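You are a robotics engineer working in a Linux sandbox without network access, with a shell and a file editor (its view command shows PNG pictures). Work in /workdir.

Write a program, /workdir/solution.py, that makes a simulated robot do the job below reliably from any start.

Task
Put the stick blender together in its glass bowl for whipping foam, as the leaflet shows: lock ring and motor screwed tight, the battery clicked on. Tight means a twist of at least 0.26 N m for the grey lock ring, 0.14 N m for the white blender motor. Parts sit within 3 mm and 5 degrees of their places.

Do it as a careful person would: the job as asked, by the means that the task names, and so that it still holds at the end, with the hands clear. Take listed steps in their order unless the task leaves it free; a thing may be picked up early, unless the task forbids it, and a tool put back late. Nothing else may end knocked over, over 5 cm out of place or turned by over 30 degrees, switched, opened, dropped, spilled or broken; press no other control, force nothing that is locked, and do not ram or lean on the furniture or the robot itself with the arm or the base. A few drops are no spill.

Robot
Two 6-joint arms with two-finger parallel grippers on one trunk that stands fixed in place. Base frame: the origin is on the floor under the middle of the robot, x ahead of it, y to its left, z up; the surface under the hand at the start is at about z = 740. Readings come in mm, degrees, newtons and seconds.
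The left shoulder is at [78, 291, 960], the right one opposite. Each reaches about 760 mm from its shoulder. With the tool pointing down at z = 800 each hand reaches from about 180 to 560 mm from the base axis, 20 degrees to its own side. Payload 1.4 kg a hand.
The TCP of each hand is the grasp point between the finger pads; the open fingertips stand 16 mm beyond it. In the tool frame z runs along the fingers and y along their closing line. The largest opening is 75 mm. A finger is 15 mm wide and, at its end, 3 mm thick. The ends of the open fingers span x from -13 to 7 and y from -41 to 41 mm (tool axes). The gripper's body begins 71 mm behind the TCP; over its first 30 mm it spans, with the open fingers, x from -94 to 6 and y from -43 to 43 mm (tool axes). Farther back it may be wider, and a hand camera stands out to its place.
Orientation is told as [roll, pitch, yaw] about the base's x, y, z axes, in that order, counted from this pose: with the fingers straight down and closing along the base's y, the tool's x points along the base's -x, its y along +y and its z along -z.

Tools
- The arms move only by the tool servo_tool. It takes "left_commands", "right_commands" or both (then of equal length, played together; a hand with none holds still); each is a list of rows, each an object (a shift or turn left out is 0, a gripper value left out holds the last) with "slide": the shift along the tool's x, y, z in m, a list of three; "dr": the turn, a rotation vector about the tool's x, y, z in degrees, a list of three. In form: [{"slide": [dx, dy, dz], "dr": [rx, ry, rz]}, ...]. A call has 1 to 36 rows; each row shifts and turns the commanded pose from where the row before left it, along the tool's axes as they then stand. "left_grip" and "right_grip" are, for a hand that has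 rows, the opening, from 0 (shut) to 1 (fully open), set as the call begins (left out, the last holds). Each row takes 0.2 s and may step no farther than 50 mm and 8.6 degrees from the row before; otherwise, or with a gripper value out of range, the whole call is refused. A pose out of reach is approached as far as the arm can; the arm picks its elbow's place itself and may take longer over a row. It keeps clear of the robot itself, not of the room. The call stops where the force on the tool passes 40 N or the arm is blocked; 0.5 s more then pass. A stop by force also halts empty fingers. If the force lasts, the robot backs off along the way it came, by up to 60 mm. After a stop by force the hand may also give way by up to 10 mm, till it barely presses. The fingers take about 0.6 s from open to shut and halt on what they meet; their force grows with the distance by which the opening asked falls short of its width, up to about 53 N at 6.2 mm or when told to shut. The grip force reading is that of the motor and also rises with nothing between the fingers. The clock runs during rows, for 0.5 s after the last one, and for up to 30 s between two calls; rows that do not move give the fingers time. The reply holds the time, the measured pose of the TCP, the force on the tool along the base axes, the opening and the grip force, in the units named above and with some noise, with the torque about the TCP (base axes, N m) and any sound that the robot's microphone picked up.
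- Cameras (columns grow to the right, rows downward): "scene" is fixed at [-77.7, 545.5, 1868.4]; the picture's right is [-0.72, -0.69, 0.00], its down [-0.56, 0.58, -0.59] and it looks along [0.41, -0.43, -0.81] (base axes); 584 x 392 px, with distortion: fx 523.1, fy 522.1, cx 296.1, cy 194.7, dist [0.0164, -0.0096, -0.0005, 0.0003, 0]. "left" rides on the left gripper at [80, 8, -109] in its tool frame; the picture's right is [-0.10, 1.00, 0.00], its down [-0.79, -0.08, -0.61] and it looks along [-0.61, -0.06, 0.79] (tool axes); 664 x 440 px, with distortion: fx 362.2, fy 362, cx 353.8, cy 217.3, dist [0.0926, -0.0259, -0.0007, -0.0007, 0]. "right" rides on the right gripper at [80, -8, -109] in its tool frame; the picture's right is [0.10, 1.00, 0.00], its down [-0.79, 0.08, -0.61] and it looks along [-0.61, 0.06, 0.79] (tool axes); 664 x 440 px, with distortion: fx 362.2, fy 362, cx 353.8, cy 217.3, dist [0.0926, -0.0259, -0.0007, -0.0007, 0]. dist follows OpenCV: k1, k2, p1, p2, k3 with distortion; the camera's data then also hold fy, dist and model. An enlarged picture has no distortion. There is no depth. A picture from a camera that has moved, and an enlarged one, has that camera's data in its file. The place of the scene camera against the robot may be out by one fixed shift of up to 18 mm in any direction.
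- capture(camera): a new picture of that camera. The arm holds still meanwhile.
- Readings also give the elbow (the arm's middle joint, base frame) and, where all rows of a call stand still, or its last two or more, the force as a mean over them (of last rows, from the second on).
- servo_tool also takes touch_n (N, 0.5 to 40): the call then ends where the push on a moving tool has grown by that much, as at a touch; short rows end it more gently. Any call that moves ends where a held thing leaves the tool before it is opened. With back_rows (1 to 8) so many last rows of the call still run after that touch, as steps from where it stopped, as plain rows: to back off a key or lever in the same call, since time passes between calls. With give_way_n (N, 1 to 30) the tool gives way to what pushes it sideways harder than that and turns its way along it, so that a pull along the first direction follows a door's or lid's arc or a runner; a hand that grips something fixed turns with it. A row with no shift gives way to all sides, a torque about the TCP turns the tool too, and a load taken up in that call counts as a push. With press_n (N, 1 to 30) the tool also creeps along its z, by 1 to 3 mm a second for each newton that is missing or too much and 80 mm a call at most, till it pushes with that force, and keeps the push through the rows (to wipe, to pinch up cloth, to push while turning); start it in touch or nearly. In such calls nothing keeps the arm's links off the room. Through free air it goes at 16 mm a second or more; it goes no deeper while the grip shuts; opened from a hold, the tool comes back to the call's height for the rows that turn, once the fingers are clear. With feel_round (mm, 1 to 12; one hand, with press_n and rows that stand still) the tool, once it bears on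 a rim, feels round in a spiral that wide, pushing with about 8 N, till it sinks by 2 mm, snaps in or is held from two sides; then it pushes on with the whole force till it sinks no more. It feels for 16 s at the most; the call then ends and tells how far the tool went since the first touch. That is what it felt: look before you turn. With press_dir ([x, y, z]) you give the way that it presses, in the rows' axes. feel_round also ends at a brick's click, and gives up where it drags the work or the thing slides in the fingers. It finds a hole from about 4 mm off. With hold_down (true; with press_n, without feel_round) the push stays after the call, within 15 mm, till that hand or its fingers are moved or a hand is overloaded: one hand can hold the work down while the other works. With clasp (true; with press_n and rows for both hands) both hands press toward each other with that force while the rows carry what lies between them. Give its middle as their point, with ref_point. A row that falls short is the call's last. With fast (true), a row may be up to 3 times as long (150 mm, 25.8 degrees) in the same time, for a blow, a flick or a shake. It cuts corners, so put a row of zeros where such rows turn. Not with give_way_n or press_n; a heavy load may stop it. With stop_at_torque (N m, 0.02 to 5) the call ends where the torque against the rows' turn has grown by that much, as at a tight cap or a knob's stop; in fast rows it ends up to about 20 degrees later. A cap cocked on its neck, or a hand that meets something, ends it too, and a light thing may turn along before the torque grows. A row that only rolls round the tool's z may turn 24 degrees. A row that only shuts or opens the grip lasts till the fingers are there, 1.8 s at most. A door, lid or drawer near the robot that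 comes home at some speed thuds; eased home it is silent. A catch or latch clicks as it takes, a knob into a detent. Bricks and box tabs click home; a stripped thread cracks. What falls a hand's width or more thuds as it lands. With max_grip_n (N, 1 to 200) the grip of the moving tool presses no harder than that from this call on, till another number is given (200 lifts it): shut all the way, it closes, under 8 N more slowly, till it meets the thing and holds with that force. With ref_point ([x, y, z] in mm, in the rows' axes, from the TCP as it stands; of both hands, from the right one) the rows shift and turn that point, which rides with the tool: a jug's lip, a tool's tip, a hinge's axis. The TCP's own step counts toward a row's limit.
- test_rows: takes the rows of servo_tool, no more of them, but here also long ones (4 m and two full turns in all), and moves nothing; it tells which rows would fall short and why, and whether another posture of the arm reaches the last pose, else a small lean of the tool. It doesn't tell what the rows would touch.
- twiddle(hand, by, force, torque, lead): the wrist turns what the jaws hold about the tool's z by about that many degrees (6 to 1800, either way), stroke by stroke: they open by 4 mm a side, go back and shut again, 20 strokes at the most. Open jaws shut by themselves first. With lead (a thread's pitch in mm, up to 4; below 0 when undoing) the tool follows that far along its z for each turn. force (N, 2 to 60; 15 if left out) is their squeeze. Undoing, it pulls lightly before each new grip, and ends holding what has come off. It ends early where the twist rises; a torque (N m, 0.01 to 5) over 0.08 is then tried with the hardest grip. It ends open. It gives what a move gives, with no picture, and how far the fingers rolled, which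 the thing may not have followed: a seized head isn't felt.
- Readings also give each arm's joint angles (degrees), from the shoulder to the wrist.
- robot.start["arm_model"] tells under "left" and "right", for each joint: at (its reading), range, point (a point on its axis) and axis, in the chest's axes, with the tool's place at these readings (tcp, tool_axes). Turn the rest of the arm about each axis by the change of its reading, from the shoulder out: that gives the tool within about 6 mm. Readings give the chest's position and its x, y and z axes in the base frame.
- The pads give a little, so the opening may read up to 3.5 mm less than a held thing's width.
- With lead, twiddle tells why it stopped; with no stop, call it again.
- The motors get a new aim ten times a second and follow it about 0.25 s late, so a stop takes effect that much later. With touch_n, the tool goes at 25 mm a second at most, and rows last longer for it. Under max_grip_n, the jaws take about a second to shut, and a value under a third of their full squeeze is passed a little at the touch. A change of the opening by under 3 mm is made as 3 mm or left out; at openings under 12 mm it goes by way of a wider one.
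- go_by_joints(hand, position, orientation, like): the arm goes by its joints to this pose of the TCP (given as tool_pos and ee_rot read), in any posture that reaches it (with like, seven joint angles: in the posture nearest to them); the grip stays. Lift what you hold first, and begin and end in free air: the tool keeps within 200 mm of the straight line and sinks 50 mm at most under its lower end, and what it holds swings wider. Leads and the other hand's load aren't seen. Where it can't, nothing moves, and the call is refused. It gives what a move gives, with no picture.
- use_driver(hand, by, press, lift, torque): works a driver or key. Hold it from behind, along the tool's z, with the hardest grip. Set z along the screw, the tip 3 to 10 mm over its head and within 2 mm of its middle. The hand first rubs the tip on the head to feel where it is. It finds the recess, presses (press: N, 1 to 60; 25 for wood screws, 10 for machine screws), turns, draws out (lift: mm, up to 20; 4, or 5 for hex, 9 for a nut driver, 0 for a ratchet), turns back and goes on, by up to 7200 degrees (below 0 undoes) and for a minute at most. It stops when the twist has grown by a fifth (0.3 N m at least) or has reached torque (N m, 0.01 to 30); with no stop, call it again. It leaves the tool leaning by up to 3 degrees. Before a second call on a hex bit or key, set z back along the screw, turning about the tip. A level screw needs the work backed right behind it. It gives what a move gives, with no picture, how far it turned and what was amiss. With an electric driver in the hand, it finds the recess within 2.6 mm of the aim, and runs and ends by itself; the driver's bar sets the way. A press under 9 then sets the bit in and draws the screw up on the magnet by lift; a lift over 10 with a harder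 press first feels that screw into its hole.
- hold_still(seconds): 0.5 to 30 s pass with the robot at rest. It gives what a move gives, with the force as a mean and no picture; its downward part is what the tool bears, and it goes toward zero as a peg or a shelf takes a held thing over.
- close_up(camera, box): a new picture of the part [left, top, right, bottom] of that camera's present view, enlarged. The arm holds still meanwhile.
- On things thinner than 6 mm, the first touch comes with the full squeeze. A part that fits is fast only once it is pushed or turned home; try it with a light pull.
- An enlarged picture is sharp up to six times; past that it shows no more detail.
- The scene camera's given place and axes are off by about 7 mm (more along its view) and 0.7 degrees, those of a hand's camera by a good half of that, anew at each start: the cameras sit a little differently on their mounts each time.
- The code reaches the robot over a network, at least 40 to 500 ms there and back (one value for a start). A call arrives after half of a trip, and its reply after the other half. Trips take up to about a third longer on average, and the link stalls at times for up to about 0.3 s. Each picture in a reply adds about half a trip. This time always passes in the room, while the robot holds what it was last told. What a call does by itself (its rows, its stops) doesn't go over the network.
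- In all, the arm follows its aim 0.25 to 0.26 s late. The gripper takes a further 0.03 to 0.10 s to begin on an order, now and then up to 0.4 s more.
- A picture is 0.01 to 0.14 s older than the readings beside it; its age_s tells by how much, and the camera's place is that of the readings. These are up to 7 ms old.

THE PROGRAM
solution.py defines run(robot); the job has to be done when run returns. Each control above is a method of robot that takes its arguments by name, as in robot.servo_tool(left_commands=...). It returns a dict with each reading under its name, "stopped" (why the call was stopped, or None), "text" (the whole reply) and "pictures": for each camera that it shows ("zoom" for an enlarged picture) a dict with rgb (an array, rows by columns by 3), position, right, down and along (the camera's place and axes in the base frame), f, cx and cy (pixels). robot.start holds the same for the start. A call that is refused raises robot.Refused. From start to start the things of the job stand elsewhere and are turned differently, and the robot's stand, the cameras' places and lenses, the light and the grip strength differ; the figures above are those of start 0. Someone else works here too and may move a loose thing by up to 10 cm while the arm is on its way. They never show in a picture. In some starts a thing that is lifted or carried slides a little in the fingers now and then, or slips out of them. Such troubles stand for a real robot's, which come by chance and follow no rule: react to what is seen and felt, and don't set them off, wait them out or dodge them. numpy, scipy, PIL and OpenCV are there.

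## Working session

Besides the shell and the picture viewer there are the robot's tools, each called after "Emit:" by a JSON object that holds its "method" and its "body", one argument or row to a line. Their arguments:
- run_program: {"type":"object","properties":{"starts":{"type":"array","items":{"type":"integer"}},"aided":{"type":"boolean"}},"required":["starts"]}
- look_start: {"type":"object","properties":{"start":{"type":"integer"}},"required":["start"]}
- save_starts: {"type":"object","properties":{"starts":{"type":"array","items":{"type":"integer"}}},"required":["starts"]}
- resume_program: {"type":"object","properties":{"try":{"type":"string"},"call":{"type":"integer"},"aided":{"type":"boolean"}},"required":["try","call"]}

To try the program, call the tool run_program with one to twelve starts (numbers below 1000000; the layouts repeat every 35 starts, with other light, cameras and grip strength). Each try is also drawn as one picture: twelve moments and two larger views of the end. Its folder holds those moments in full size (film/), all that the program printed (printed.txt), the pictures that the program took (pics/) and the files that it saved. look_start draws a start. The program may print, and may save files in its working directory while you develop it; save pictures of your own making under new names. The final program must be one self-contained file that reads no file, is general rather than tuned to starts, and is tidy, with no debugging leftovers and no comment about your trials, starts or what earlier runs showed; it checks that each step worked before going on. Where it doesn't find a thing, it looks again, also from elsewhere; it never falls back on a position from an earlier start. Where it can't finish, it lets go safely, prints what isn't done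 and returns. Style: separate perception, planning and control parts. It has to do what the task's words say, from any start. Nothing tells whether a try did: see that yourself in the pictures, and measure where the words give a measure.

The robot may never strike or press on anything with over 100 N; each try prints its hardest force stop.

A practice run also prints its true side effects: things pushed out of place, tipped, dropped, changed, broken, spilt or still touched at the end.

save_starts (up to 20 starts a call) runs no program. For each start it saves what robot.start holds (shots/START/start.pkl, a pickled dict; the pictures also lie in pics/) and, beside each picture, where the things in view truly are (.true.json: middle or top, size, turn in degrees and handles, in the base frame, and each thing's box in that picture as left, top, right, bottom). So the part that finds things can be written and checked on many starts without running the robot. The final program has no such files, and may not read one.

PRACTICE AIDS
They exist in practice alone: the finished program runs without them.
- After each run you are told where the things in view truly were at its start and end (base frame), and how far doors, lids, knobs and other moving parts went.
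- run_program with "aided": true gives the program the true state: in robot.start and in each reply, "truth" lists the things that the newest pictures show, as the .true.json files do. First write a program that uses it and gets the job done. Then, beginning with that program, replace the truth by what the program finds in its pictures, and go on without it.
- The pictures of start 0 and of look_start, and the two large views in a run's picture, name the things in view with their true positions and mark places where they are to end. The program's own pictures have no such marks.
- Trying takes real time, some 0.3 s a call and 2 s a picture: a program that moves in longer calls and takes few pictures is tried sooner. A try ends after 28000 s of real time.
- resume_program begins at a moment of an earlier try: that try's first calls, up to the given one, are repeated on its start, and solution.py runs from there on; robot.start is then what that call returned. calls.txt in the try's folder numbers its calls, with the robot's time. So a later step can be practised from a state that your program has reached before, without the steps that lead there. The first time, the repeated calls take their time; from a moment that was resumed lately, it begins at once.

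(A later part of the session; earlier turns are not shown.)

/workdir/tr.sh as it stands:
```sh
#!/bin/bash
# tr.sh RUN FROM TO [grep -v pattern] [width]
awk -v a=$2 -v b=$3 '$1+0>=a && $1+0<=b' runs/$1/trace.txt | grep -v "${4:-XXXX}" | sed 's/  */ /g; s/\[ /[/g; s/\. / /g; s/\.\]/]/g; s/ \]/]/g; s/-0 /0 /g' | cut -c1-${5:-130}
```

Emit:
{"method": "resume_program", "body": {
  "try": "015_start19",
  "call": 256,
  "aided": true
}}

```text
start 19: the program ran to its end; ended at 533 s after 70 calls; force stops 0; side effects: whip ring is still touched; picture: runs/017_start19/film.png
truly, at the start (base frame, mm): bowl stand middle [600.0, -46.0, 756.0], turned 160.0 degrees; small glass bowl middle [587.0, 134.0, 784.0], turned -91.0 degrees; white blender foot middle [450.0, 21.0, 814.0], turned -74.0 degrees; clear splash lid middle [569.0, -251.0, 762.0], turned -90.0 degrees; teal shaft bush middle [439.0, 123.0, 757.0], turned -161.0 degrees; black drive coupling middle [461.0, -47.0, 760.0], turned -162.0 degrees; grey lock ring middle [389.0, 226.0, 757.0], turned 135.0 degrees; white blender motor middle [263.0, -124.0, 764.0], turned -19.0 degrees; teal battery pack middle [369.0, -291.0, 767.0], turned 76.0 degrees; green parts board middle [523.0, -56.0, 744.0], turned -90.0 degrees; teal t-shirt middle [511.0, 493.0, 772.0], its own corners (two of the hem, then the upper outer ends) [[515.0, 414.0, 741.0], [507.0, 486.0, 741.0], [609.0, 543.0, 741.0], [434.0, 438.0, 741.0]], the middle of its top edge [533.0, 577.0, 745.0], 20% lying open
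truly, at the end (base frame, mm): small glass bowl middle [290.0, -41.0, 785.0], turned -140.0 degrees; white blender foot middle [291.0, -41.0, 819.0], turned -125.0 degrees; clear splash lid middle [291.0, -41.0, 828.0], turned -160.0 degrees; teal shaft bush middle [291.0, -41.0, 837.0], turned 99.0 degrees; grey lock ring middle [291.0, -41.0, 841.0], turned -80.0 degrees; white blender motor middle [317.0, -436.0, 794.0], turned 123.0 degrees; teal battery pack middle [369.0, -291.0, 767.0], turned 76.0 degrees; green parts board middle [523.0, -56.0, 744.0], turned -90.0 degrees
ring2 256;
```

```bash
cd /workdir; ./tr.sh $(ls runs | tail -1) 0 999 XX 260 | sed 's/miss \[[^]]*\]//; s/experiment.//; s/\[[0-9 -]*\] y/y/1;s/\[[0-9 -]*\] y/y/1;s/\[[0-9 -]*\] y/y/1; s/ t0//g'
```

```text
256 STEP ring2
257 r park.travel 25 [241 -423 1011]  F [-1 1 -1] Mz 0.02 w 75.0
258 l run.4 [294 -40 856]  F [-1 1 12] Mz 0.00 w 57.9
259 l stroke 9 [295 -41 856]  F [-1 2 9] Mz 0.04 w 57.9
261 TRUE -41 bow y-138; foo y-123; lid y-159; bus [2 -1 837] y100; rin [2 -1 846] y158;
262 l stroke 9 [295 -41 856]  F [-1 0 9] Mz 0.08 w 57.9
264 TRUE -4 bow y-138; foo y-123; lid y-159; bus [2 -1 837] y100; rin [2 -1 845] y118;
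265 l stroke 9 [293 -42 856]  F [1 -3 8] Mz 0.09 w 57.9
267 TRUE 32 bow y-138; foo y-123; lid y-159; bus [2 -1 837] y100; rin [2 -1 845] y78;
268 l stroke 9 [294 -42 856]  F [0 -2 6] Mz 0.06 w 57.9
270 TRUE 70 bow y-138; foo y-123; lid y-159; bus [2 -1 837] y100; rin [2 -1 845] y38;
271 l relax 1 [295 -42 857]  F [-1 2 -2] Mz 0.02 w 57.9
272 l grip 1 [295 -42 858]  F [-1 1 -1] Mz 0.03 w 74.9
273 l stroke 23 [297 -40 857]  F [1 -2 -0] Mz -0.02 w 74.9
274 l grip 1 [297 -40 858]  F [2 -2 1] Mz -0.03 w 57.8
275 l run.4 [296 -40 856]  F [0 0 12] Mz -0.07 w 57.8
276 l stroke 9 [295 -41 855]  F [2 -1 16] Mz 0.05 w 57.8
278 TRUE -42 bow y-138; foo y-123; lid y-159; bus [2 0 837] y100; rin [2 0 844] y-1;
279 l stroke 9 [294 -42 854]  F [-1 1 14] Mz 0.07 w 57.8
281 TRUE -5 bow y-138; foo y-123; lid y-159; bus [2 0 837] y100; rin [2 0 844] y-42;
282 l stroke 9 [294 -42 854]  F [0 -1 13] Mz 0.08 w 57.8
284 TRUE 32 bow y-139; foo y-123; lid y-159; bus [2 0 837] y100; rin [2 0 844] y-82;
285 l stroke 9 [294 -42 854]  F [0 -1 10] Mz 0.03 w 57.8
287 TRUE 69 bow y-139; foo y-124; lid y-159; bus [2 -1 837] y100; rin [2 -1 843] y-122;
288 l relax 1 [294 -42 857]  F [0 1 -0] Mz 0.03 w 57.8
289 l grip 1 [295 -42 857]  F [-1 1 -1] Mz -0.03 w 74.7
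290 l stroke 23 [297 -40 856]  F [1 -1 -1] Mz -0.04 w 74.7
291 l grip 1 [297 -40 856]  F [1 -1 -0] Mz -0.04 w 57.8
292 l run.4 [296 -39 854]  F [3 -3 14] Mz -0.09 w 57.8
293 l stroke 9 [295 -41 853]  F [0 -1 13] Mz 0.09 w 57.8
295 TRUE -42 bow y-139; foo y-124; lid y-159; bus [2 -1 837] y100; rin [2 -1 843] y-161;
296 l stroke 9 [295 -41 853]  F [-1 0 14] Mz 0.08 w 57.8
298 TRUE -5 bow y-139; foo y-124; lid y-160; bus [2 -1 837] y100; rin [2 -1 843] y159;
299 l stroke 9 [293 -42 853]  F [0 0 9] Mz 0.05 w 57.8
301 TRUE 32 bow y-139; foo y-124; lid y-160; bus [2 -1 837] y100; rin [2 -1 842] y119;
302 l stroke 9 [294 -42 853]  F [0 -2 11] Mz 0.05 w 57.8
304 TRUE 69 bow y-139; foo y-124; lid y-160; bus [2 -1 837] y99; rin [2 -1 842] y79;
305 l relax 1 [295 -42 856]  F [-1 2 -0] Mz -0.02 w 57.8
306 l grip 1 [294 -43 856]  F [-1 1 -1] Mz -0.02 w 74.7
307 l stroke 23 [296 -39 855]  F [2 -3 -0] Mz -0.05 w 74.7
308 l grip 1 [296 -40 854]  F [2 -2 -0] Mz -0.05 w 57.9
309 l run.4 [296 -38 852]  F [2 -4 13] Mz -0.02 w 57.9
310 l stroke 9 [295 -40 852]  F [0 -1 13] Mz 0.08 w 57.9
312 TRUE -43 bow y-140; foo y-125; lid y-160; bus [1 0 837] y99; rin [1 0 842] y40;
313 l stroke 9 [295 -41 851]  F [-1 1 14] Mz 0.05 w 57.9
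315 TRUE -5 bow y-140; foo y-125; lid y-160; bus [1 0 837] y99; rin [1 0 841] y-1;
316 l stroke 9 [294 -41 851]  F [-2 1 8] Mz 0.09 w 57.9
318 TRUE 31 bow y-140; foo y-125; lid y-160; bus [1 0 837] y99; rin [1 0 841] y-41;
319 l stroke 9 [293 -41 851]  F [-1 -1 10] Mz 0.09 w 57.9
321 TRUE 68 bow y-140; foo y-125; lid y-160; bus [1 0 837] y99; rin [1 0 841] y-81;
322 l relax 1 [293 -42 852]  F [0 1 -0] Mz 0.02 w 57.9
323 l grip 1 [293 -42 853]  F [-1 2 -1] Mz -0.03 w 75.0
324 l stroke 23 [296 -41 852]  F [2 -3 -1] Mz -0.02 w 75.0
325 l grip 1 [296 -41 852]  F [1 -1 0] Mz -0.07 w 57.8
326 l run.4 [296 -40 850]  F [1 -2 11] Mz -0.09 w 57.8
```

```bash
cd /workdir && ls && wc -l src/* && cat mk.sh ed.py tr.sh x1.py
```

```text
cal1.py
cal2.py
cal3.py
cal4.py
dev0.py
ed.py
errm.py
fing.py
kin.py
kin0.py
mk.sh
mk0.sh
mos.py
pics
runs
shape.py
shots
solution.py
src
start0
t_c.py
t_f2.py
t_fine.py
t_j.py
t_k.py
t_plan.py
t_surv.py
tab.py
tr.sh
v
vis0.py
x1.py
  129 src/10_geometry.py
  348 src/20_models.py
  329 src/30_vision.py
  257 src/40_world.py
  304 src/50_planning.py
  183 src/60_control.py
  252 src/70_task.py
   96 src/dev.py
 1898 total
#!/bin/bash
# mk.sh final | mk.sh dev [UNTIL] [RESUME state file] [experiment file]
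cat src/[1-7]*.py > solution.py
if [ "$1" != final ]; then cat src/dev.py >> solution.py; echo "UNTIL, RESUME = '$2', '${3:+/workdir/$3}'" >> solution.py; [ -n "$4" ] && cat $4 >> solution.py; fi
python3 -c "import solution"
import glob
def sub(old,new,count=1):
    hits=[f for f in sorted(glob.glob('/workdir/src/*.py')) if old in open(f).read()]
    assert len(hits)==1,(hits,old[:80]); s=open(hits[0]).read(); assert count==0 or s.count(old)==count,(s.count(old),old[:80])
    open(hits[0],'w').write(s.replace(old,new))
def between(a,b,new):
    hits=[f for f in sorted(glob.glob('/workdir/src/[0-9]*.py')) if a in open(f).read()]
    assert len(hits)==1,(hits,a); s=open(hits[0]).read(); assert s.count(a)==1,a; i=s.index(a); j=s.index(b,i+1) if b else len(s)
    open(hits[0],'w').write(s[:i]+new+s[j:])
#!/bin/bash
# tr.sh RUN FROM TO [grep -v pattern] [width]
awk -v a=$2 -v b=$3 '$1+0>=a && $1+0<=b' runs/$1/trace.txt | grep -v "${4:-XXXX}" | sed 's/  */ /g; s/\[ /[/g; s/\. / /g; s/\.\]/]/g; s/ \]/]/g; s/-0 /0 /g' | cut -c1-${5:-130}
def tell(job,side,m=''):
    job.hands[side].robot.capture(camera='scene'); T=DEV['truth']; job.hand.picture(); DEV['truth']={**T,**DEV['truth']}; say('TRUE',m,' '.join('%s %s y%d t%d;'%(n[:3],np.array(t['centre']).astype(int)-[290,-40,0],t['yaw'],t['tilt']) for n,t in DEV['truth'].items() if norm(np.array(t['centre'][:2])-job.site[:2])<60))
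def stroke(job,hand,axis,by,push,step=6,**k):
    t=hand.aim; n=int(abs(by)/step)+1
    return hand.follow([hand._posture(t.turned(rot(-UP*by*(i+1)/n),axis)) for i in range(n)],push=-push*UP,rest=2,**k)
def experiment(job):
    hand=job.hand; o=OTHER[hand.side]; w=job.world; ax=w.pose('ring').p
    job.park(o)
    hand.follow([hand.wanted]*2,push=-8*UP,rest=2)
    for k in range(4):
        for i in range(4):
            ok=stroke(job,hand,ax,40,8,stop_at_torque=.45); tell(job,o,round(hand.joints[5]))
            if not ok: break
        if not ok: break
        hand.relax()
        if w.held_by(hand.side): w.put('ring',w.pose('ring'),spread(1,1))
        hand.grip(75); stroke(job,hand,ax,-160,0,8); hand.grip(0); hand.follow([hand.wanted]*2,push=-8*UP,rest=2)
```

```bash
cd /workdir && cat src/00* src/10* src/20*
```

```text
"""Assembles the foam whipper of the leaflet with two arms and their hand cameras.

The file has five parts: geometry, models of the robot and the things, perception, planning and
control. Lengths are in mm, angles in degrees, forces in N and torques in N m.
"""
import itertools
from dataclasses import dataclass

import cv2
import numpy as np
from scipy.spatial import ConvexHull
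from scipy.spatial.distance import cdist
from scipy.spatial.transform import Rotation

# ======================================================================================
# Geometry
# ======================================================================================

RAD = np.pi / 180
UP = np.array([0.0, 0.0, 1.0])
LEVEL = np.array([1.0, 1.0, 0.0])


def norm(v):
    return np.sqrt(np.sum(np.square(v), axis=-1))


def unit(v):
    return v / np.maximum(norm(v), 1e-12)[..., None]


def rot(vector):
    """The rotation matrix of a rotation vector."""
    return cv2.Rodrigues(np.asarray(vector, float) * RAD)[0]


def rotvec(matrix):
    return Rotation.from_matrix(matrix).as_rotvec(degrees=True)


def angle_between(a, b):
    return np.arccos(np.clip(unit(a) @ unit(b), -1, 1)) / RAD


def swing(a, b):
    """The shortest rotation that takes direction a to direction b."""
    return rot(unit(np.cross(a, b) + [1e-9, 0, 0]) * angle_between(a, b))


def heading(v):
    return np.arctan2(v[1], v[0]) / RAD


def lever(offset):
    """Matrix that restates a twist (shift, turn) about a point that lies offset away."""
    x, y, z = offset * RAD
    matrix = np.eye(6)
    matrix[:3, 3:] = [[0, z, -y], [-z, 0, x], [y, -x, 0]]
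    return matrix


def reframe(rotation):
    """Matrix that turns a twist's axes."""
    return np.kron(np.eye(2), rotation)


def spread(mm, degrees):
    """Covariance of a twist; each argument is one deviation or one per axis."""
    return np.diag(np.concatenate([np.ones(3) * mm, np.ones(3) * degrees]) ** 2)


class Pose:
    """A rigid placement: origin p and axes R (as columns)."""

    def __init__(self, p=(0, 0, 0), R=None):
        self.p = np.array(p, float)
        self.R = np.eye(3) if R is None else R

    def __matmul__(self, other):
        if isinstance(other, Pose):
            return Pose(self.p + self.R @ other.p, self.R @ other.R)
        return np.asarray(other) @ self.R.T + self.p

    @property
    def axis(self):
        return self.R[:, 2]

    def along(self, height):
        """The point that far along the z axis."""
        return self.p + self.axis * height

    def inv(self):
        return Pose(-self.p @ self.R, self.R.T)

    def shifted(self, shift):
        return Pose(self.p + shift, self.R)

    def turned(self, rotation, pivot):
        return Pose(pivot + rotation @ (self.p - pivot), rotation @ self.R)

    def nudged(self, twist):
        return Pose(self.p + twist[:3], rot(twist[3:]) @ self.R)

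    def twist_to(self, other):
        return np.concatenate([other.p - self.p, rotvec(other.R @ self.R.T)])

    def line_to(self, other, step, turn):
        """Poses on the straight way to another one, no more than step and turn apart."""
        twist = self.twist_to(other)
        count = int(max(norm(twist[:3]) / step, norm(twist[3:]) / turn)) + 1
        return [self.nudged(twist * (i + 1) / count) for i in range(count)]


class Convex:
    """The convex hull of some corners, as something that blocks the view."""

    def __init__(self, corners):
        self.planes = np.unique(ConvexHull(corners).equations.round(4), axis=0)

    def hides(self, points, eye, margin):
        normals, offsets = self.planes[:, :3], self.planes[:, 3] - margin
        outside = points @ normals.T + offsets
        rate = (eye - points) @ normals.T + 1e-9
        crossing = -outside / rate
        enter = np.where(rate < 0, crossing, 0).max(axis=1)
        leave = np.where(rate > 0, crossing, 1).min(axis=1)
        return np.maximum(enter, 0) < np.minimum(leave, 1)


# ======================================================================================
# Models: the robot
# ======================================================================================

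SIDES = {"left": 1, "right": -1}
OTHER = {"left": "right", "right": "left"}
SHOULDER = {side: np.array([60.0, 300.0 * sign, 960.0]) for side, sign in SIDES.items()}
POINTING_DOWN = np.diag([-1.0, 1.0, -1.0])
POINTING_AHEAD = np.array([[0.0, 0.0, 1.0], [0.0, 1.0, 0.0], [-1.0, 0.0, 0.0]])
JOINT_AXES = np.eye(3)[[2, 1, 1, 1, 2, 0]]
JOINT_ZERO = np.array([0, 0, 90, 0, 0, 0])
JOINT_RANGE = np.array([[-148, 148], [-88, 118], [22, 175], [-88, 88], [-88, 88], [-118, 118]])
LINKS = np.array([[20, 0, 0], [0, 0, 264], [245, 0, 60], [74, 0, 0], [0, 0, 0], [166.3, 0, -44]])
HOME_JOINTS = np.array([0.0, 15.0, 90.0, 75.0, 0.0, 0.0])
FULL_OPENING = 75.0
BEAM_FRONT, BEAM_TOP = 152.0, 870.0

# A finger in the tool frame, y counted outward from its pad: corners of three cross-sections,
# and the edges that its own camera sees against the background.
FINGER_SECTIONS = np.array([
    [[6, 0, 16], [6, 2.8, 16], [-5.5, 0, 16], [-5.5, 2.8, 16]],
    [[6, 0.3, -12], [6, 7.6, -12], [-30, 0.7, -12], [-30, 7.6, -12]],
    [[6.5, 3, -52], [6.5, 24, -52], [-70, 3, -52], [-70, 24, -52]]])
FINGER_EDGES = np.array([
    [[5.88, 3.13, 14], [6.08, 7.56, -11.6]], [[6.08, 7.56, -11.6], [6.29, 21.78, -46]],
    [[-7.09, -0.21, 14], [-33.32, 0.88, -16]], [[-5, 0.05, 16], [3, 0.05, 16]],
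    [[5.83, 1, 15.78], [6.07, 2.2, 15.91]]])


def on_finger(points, sign, opening):
    """Finger points in the tool frame, for the finger on that side of the opening."""
    return (points + [0, opening / 2, 0]) * [1, sign, 1]


def box_corners(*ranges):
    return np.array(list(itertools.product(*ranges)), float)


FINGER_HULLS = [Convex(FINGER_SECTIONS[:2].reshape(-1, 3)),
                Convex(FINGER_SECTIONS[1:].reshape(-1, 3)),
                Convex(box_corners((-97, 7), (0, 25), (-63, -48)))]
PALM_HULLS = [Convex(box_corners((-94, 7), (-44, 44), (-100, -58))),
              Convex(box_corners((-76, -12), (-32, 32), (-200, -100)))]


def hand_hides(points, eye, opening, margin):
    """Which points the gripper hides from an eye, all in the tool frame."""
    hidden = np.any([hull.hides(points, eye, margin) for hull in PALM_HULLS], axis=0)
    for sign, hull in itertools.product((1, -1), FINGER_HULLS):
        mirror, pad = [1, sign, 1], [0, opening / 2, 0]
        hidden |= hull.hides(points * mirror - pad, eye * mirror - pad, margin)
    return hidden


# Spheres (x, y, z, radius) in the tool frame that stand for the hand in tests of clearance.
FINGER_POINTS = np.array([
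    (x, y, z) for z, back, thick, count in (
        (16, -6, 2.8, 3), (10, -11, 3.8, 3), (3, -17, 5, 4), (-4, -23, 6.3, 4), (-12, -30, 7.6, 5),
        (-22, -40, 12, 5), (-33, -52, 16, 5), (-44, -68, 21, 6), (-56, -97, 24, 7))
    for x in np.linspace(6, back, count) for y in (0, thick)])
HAND_SPHERES = np.array([(x, y, -72, 12) for x in np.linspace(-84, -3, 5) for y in (-42, -21, 0, 21, 42)]
                        + [(-44, 0, z, 40) for z in (-105, -135, -165, -195)]
                        + [(80, 0, -112, 24), (50, 0, -120, 18), (20, 0, -125, 18)])


def hand_spheres(tool, opening):
    fingers = np.vstack([on_finger(FINGER_POINTS, sign, opening) for sign in (1, -1)])
    spheres = np.vstack([np.pad(fingers, ((0, 0), (0, 1))), HAND_SPHERES])
    return np.column_stack([tool @ spheres[:, :3], spheres[:, 3]])


def link_spheres(side, joints):
    points = forward(side, joints)[1]
    centres = np.vstack([np.linspace(a, b, int(norm(b - a) / 35) + 2)
                         for a, b in zip(points[1:4], points[2:5])])
    return np.column_stack([centres, np.full(len(centres), 42.0)])


def forward(side, joints):
    """The tool's pose, and a point on each joint's axis with that axis."""
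    point, rotation, points, axes = SHOULDER[side], np.eye(3), [], []
    for axis, link, angle in zip(JOINT_AXES, LINKS, joints - JOINT_ZERO):
        points.append(point)
        axes.append(rotation @ axis)
        rotation = rotation @ rot(axis * angle)
        point = point + rotation @ link
    return Pose(point, rotation @ POINTING_AHEAD), np.array(points), np.array(axes)


def inverse(side, tool):
    """Joint angles for a tool pose; beyond reach the elbow comes out as stretched."""
    wrist = tool @ [-44, 0, -166.3] - SHOULDER[side]
    yaw = heading(wrist)
    m = rot(-UP * yaw) @ tool.R @ POINTING_AHEAD.T
    pitch = np.arctan2(-m[2, 0], m[0, 0])
    bend, roll = np.arcsin(np.clip(m[1, 0], -1, 1)), np.arctan2(-m[1, 2], m[1, 1])
    out = norm(wrist[:2]) - LINKS[0, 0] - LINKS[3, 0] * np.cos(pitch)
    up = wrist[2] + LINKS[3, 0] * np.sin(pitch)
    upper, fore = norm(LINKS[1:3])
    knee = np.arccos(np.clip((out**2 + up**2 - upper**2 - fore**2) / (2 * upper * fore), -1, 1))
    shoulder = np.arctan2(out, up) - np.arctan2(fore * np.sin(knee), upper + fore * np.cos(knee))
    elbow = knee + np.arctan2(LINKS[2, 2], LINKS[2, 0])
    nod = pitch - shoulder - elbow + np.pi / 2
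    return np.array([yaw * RAD, shoulder, elbow, nod, bend, roll]) / RAD


def joint_margin(joints):
    """Degrees left to the nearest end of a joint's useful range."""
    return min((joints - JOINT_RANGE[:, 0]).min(), (JOINT_RANGE[:, 1] - joints).min())


def jacobian(side, joints):
    """The tool's twist per degree of each joint (as columns)."""
    tool, points, axes = forward(side, joints)
    return np.hstack([np.cross(axes, tool.p - points) * RAD, axes]).T


HOME_MOTION = jacobian("left", HOME_JOINTS)
HOME_PLACE = {side: forward(side, HOME_JOINTS)[0].p for side in SIDES}


def error_basis(side, joints):
    """Twists by which the true tool departs from its reading, one column per cause.

    The causes are offsets of the joints, sag of the two wrist joints, a constant twist and a
    tilt of the arm's base.
    """
    tool, points, axes = forward(side, joints)
    motion = jacobian(side, joints)
    offsets = motion.copy()
    offsets[:3] -= HOME_MOTION[:3]
    palm = points[4] + 75 * tool.axis
    moments = [0.0074 * (palm - points[3]) + 0.0081 * (points[4] - points[3]),
               0.0074 * (palm - points[4])]
    sag = motion[:, 3:5] * np.sum(np.cross(moments, -UP) * axes[3:5], axis=1)
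    tilt = lever(tool.p - HOME_PLACE[side])[:, 3:5]
    return np.hstack([offsets, sag, np.eye(6), tilt])


ERROR_MEAN = np.array([0, 0, 0, 0, 0, 0, 0.35, 0.35, 0, 0, 0, 0, 0, 0, 0, -0.7])
ERROR_DEVIATION = np.array([0.7, 0.9, 0.9, 2.8, 1.2, 1.5, 0.25, 0.25, 2.5, 2.5, 2.5,
                            0.3, 0.5, 0.3, 0.4, 0.6])


def facing_out(side, point, tilt, roll=0.0):
    """A tool pose at a point, tilted from straight down away from the arm's shoulder."""
    outward = rot(UP * heading(point - SHOULDER[side])) @ rot([0, -tilt, 0])
    return Pose(point, outward @ POINTING_DOWN @ rot(UP * roll))


# ======================================================================================
# Models: the things
# ======================================================================================

TABLE_TOP = 740.0
BOARD_HALF = np.array([145.0, 300.0])
BOARD_THICKNESS = 8.0


class Wire:
    """A shape that shows straight edges."""

    blur = 0.1
    radius = 25.0
    middle = np.zeros(3)

    def __init__(self, segments):
        self.segments = segments

    def visible_segments(self, eye):
        return self.segments

    def outline(self, eye, step):
        """Points on the edges that an eye sees, and the edges' directions there."""
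        points, tangents = [], []
        for start, end in self.visible_segments(eye):
            count = max(3, int(norm(end - start) / step))
            points.append(np.linspace(start, end, count + 2)[1:-1])
            tangents.append(np.tile(unit(end - start), (count, 1)))
        return np.vstack(points), np.vstack(tangents)


class Board(Wire):
    """The parts board, with its origin in the middle of its top."""

    blur = 0.5
    radius = 200.0

    def __init__(self):
        corners = np.array([[-1, -1, 0], [1, -1, 0], [1, 1, 0], [-1, 1, 0]]) * [*BOARD_HALF, 0]
        super().__init__(np.stack([corners, np.roll(corners, -1, axis=0)], axis=1))

    def visible_segments(self, eye):
        for start, end in self.segments:
            side_seen = (eye - start) @ np.cross(end - start, UP) > 0
            drop = UP * (BOARD_THICKNESS - 1 if side_seen else 0.7)
            yield start - drop, end - drop


class Lathe:
    """A solid of revolution about z, with its origin in the middle of its underside.

    profile: corners (radius, height), counter-clockwise round the material
    colour: the colour class that it shows, None for glass
    lying: tilt of its axis and height of its middle when it lies on its side
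    blur: how far its true edges may lie from the profile's
    """

    def __init__(self, profile, colour, weight, lying=None, clear=False, blur=0.12):
        self.profile = np.array(profile, float)
        self.colour, self.weight, self.lying = colour, weight, lying
        self.clear, self.blur = clear, blur
        self.radius, self.height = self.profile.max(axis=0)
        self.middle = UP * self.height / 2
        self.sides = np.diff(self.profile, axis=0)
        self.normals = unit(self.sides[:, ::-1] * [1, -1])
        self.skin = self._skin(160)

    def _skin(self, count):
        """Points spread evenly just outside the surface."""
        radii = self.profile[:-1, 0] + self.sides[:, 0] / 2
        area = np.concatenate([[0], np.cumsum(radii * norm(self.sides))])
        place = np.interp((np.arange(count) + 0.5) / count * area[-1], area, np.arange(len(area)))
        side = place.astype(int)
        r, z = (self.profile[side] + self.sides[side] * (place - side)[:, None]
                + 0.2 * self.normals[side]).T
        turn = np.arange(count) * 137.5 * RAD
        return np.column_stack([r * np.cos(turn), r * np.sin(turn), z])

    def distance(self, points):
        """Distance of points from the surface, negative inside."""
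        flat = np.column_stack([norm(points[:, :2]), points[:, 2]])[:, None] - self.profile[:-1]
        share = np.sum(flat * self.sides, axis=2) / np.sum(self.sides**2, axis=1)
        gap = norm(flat - np.clip(share, 0, 1)[..., None] * self.sides).min(axis=1)
        level = flat[..., 1] / (self.sides[:, 1] + 1e-9)
        crossings = (level >= 0) & (level < 1) & (level * self.sides[:, 0] > flat[..., 0])
        return np.where(crossings.sum(axis=1) % 2, -gap, gap)

    def hides(self, points, eye):
        """Which points it hides from an eye: each sight line is cut with each cone of it."""
        if self.clear:
            return np.zeros(len(points), bool)
        sight = eye - points
        rise = np.where(abs(self.sides[:, 1]) < 0.01, 0.01, self.sides[:, 1])
        above = points[:, 2:] - self.profile[:-1, 1]
        radius = self.profile[:-1, 0] + self.sides[:, 0] / rise * above
        growth = self.sides[:, 0] / rise * sight[:, 2:]
        a = np.sum(sight[:, :2] ** 2, axis=1)[:, None] - growth**2
        b = np.sum(sight[:, :2] * points[:, :2], axis=1)[:, None] - radius * growth
        c = np.sum(points[:, :2] ** 2, axis=1)[:, None] - radius**2
        square = b * b - a * c
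        t = (np.multiply.outer([-1, 1], np.sqrt(np.maximum(square, 0))) - b) / (a + 1e-12)
        share = (above + t * sight[:, 2:]) / rise
        return ((square > 0) & (t > 0) & (t < 1) & (share >= 0) & (share <= 1)).any(axis=(0, 2))

    def _rims(self, out, up, step):
        """Rows (turn, radius, height, normal, 0) on the corners that show as edges."""
        for (r, z), before, after in zip(self.profile[1:], self.normals, self.normals[1:]):
            turn = np.linspace(0, 2 * np.pi, max(12, int(2 * np.pi * r / step)), endpoint=False)
            first, second = (n[0] * (out * np.cos(turn) - r) + n[1] * (up - z) > 0
                             for n in (before, after))
            turn = turn[first | second if before @ after < 0.87 else first ^ second]
            yield np.column_stack([turn, np.tile([r, z, *unit(before + after), 0], (len(turn), 1))])

    def _flanks(self, out, up, step):
        """Rows (turn, radius, height, normal, 1) where the sight lines graze the outside."""
        for corner, side, normal in zip(self.profile, self.sides, self.normals):
            if normal[0] < 1e-3:
                continue
            cosine = (corner[0] - normal[1] * (up - corner[1]) / normal[0]) / out
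            count = round(norm(side) / step * out / np.hypot(out, up - corner[1]))
            if abs(cosine) < 1 and count:
                places = corner + np.outer((np.arange(count) + 0.5) / count, side)
                for sign in (1, -1):
                    yield np.column_stack([np.full(count, sign * np.arccos(cosine)), places,
                                           np.tile([*normal, 1], (count, 1))])

    def outline(self, eye, step):
        """Points on the edges that an eye sees, and the edges' directions there."""
        view = norm(eye[:2]) + 1e-6, eye[2], step
        turn, r, z, n_r, n_z, flank = np.vstack([*self._rims(*view), *self._flanks(*view)]).T[..., None]
        turn = turn + heading(eye) * RAD
        outward = np.hstack([np.cos(turn), np.sin(turn), 0 * turn])
        points = r * outward + z * UP
        tangents = np.where(flank > 0, n_r * UP - n_z * outward, outward[:, [1, 0, 2]] * [-1, 1, 0])
        seen = ~self.hides(points + 0.15 * (n_r * outward + n_z * UP), eye)
        return points[seen], tangents[seen]


SHAPES = {
    "stand": Lathe([(0, 0), (62.8, 0), (62.8, 15.6), (46, 15.6), (46, 8.3), (0, 8.3)], "dark", 4.5),
    "bowl": Lathe([(0, 0), (42, 0), (42, 6), (58.4, 16.7), (71, 32.5), (79, 53), (83.4, 72.4),
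                   (80.5, 72.4), (76, 53), (68, 34), (56, 19), (38, 7), (30, 5), (0, 5)],
                  None, 3.5, blur=0.5),
    "foot": Lathe([(0, 20), (27, 6), (27, 0), (29, 0), (29, 10), (27.5, 17), (23.6, 23.7),
                   (18.5, 29.2), (12.5, 33), (12.3, 38), (17, 62), (17, 118.5), (14, 118.5),
                   (14, 131.5), (8.4, 131.5), (8.4, 118), (0, 118)], "light", 1.0, (96.5, 23)),
    "lid": Lathe([(22, 7), (22, 6.5), (76, 6.5), (76, 0), (78.5, 0), (78.5, 6.5), (86.8, 6.5), (86.8, 9.5), (24.9, 9.5), (24.9, 27.5),
                  (22, 27.5), (22, 7)], "light", 1.0, clear=True, blur=0.2),
    "bush": Lathe([(17.4, 1), (17.4, 0), (21.3, 0), (21.3, 14), (24.5, 14), (24.5, 18),
                   (17.4, 18), (17.4, 1)], "teal", 0.1),
    "ring": Lathe([(17.7, 17.5), (17.7, 16.5), (25.6, 16.5), (25.6, 0), (29.6, 0), (29.6, 18.3),
                   (28.4, 19.8), (17.7, 19.8), (17.7, 17.5)], "plain", 0.2),
    "coupling": Lathe([(0, 0), (7, 0), (8, 1), (8, 23), (7, 24), (0, 24)], "dark", 0.1, (90, 8)),
    "motor": Lathe([(0, 12), (14.5, 12), (14.5, 0), (21, 0), (24.3, 14), (24, 55), (23.2, 85),
                    (23.5, 100), (15, 100), (15, 107.5), (0, 107.5)], "light", 2.0, (91, 24)),
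    "battery": Lathe([(0, 8), (15.5, 8), (15.5, 0), (23.5, 0), (23.5, 40.3), (12, 41.9),
                      (0, 42.1)], "teal", 1.0, (90, 23.5)),
}


@dataclass(frozen=True)
class Gate:
    """A narrow place on a part's way down: what it passes there, its height over the seat then,
    and how far off the middle it may be."""
    guide: str
    height: float
    play: float


@dataclass(frozen=True)
class Joint:
    """How a part goes on its base: the height of its seat, the gates on the way there, and the
    height over the seat at which the fingers have to let it go."""
    base: str
    height: float
    gates: tuple
    stop: float = 0.0

    @property
    def rise(self):
        return self.gates[0].height + 20


JOINTS = {
    "bowl": Joint("stand", 8.0, (Gate("stand", 7.5, 1.5),)),
    "foot": Joint("bowl", 5.0, (Gate("bowl", 62, 20), Gate("bowl", 1, 0.7))),
    "lid": Joint("bowl", 66.0, (Gate("foot", 64, 3.0), Gate("bowl", 6.5, 1.0))),
    "bush": Joint("lid", 13.8, (Gate("foot", 56.5, 2.0), Gate("foot", 43.5, 0.6),
                                Gate("lid", 14, 0.8)), stop=7.0),
    "ring": Joint("lid", 15.0, (Gate("foot", 55, 8.0), Gate("foot", 38.5, 2.0),
                                Gate("foot", 25.5, 0.7), Gate("lid", 16.5, 0.8)), stop=10.0),
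    "coupling": Joint("foot", 118.0, (Gate("foot", 13.5, 0.6),), stop=4.0),
    "motor": Joint("foot", 118.5, (Gate("foot", 25, 4.0), Gate("foot", 13, 0.6)), stop=7.0),
    "battery": Joint("motor", 100.0, (Gate("motor", 7.5, 0.6),), stop=3.0),
}

cat: 'src/00*': No such file or directory
```

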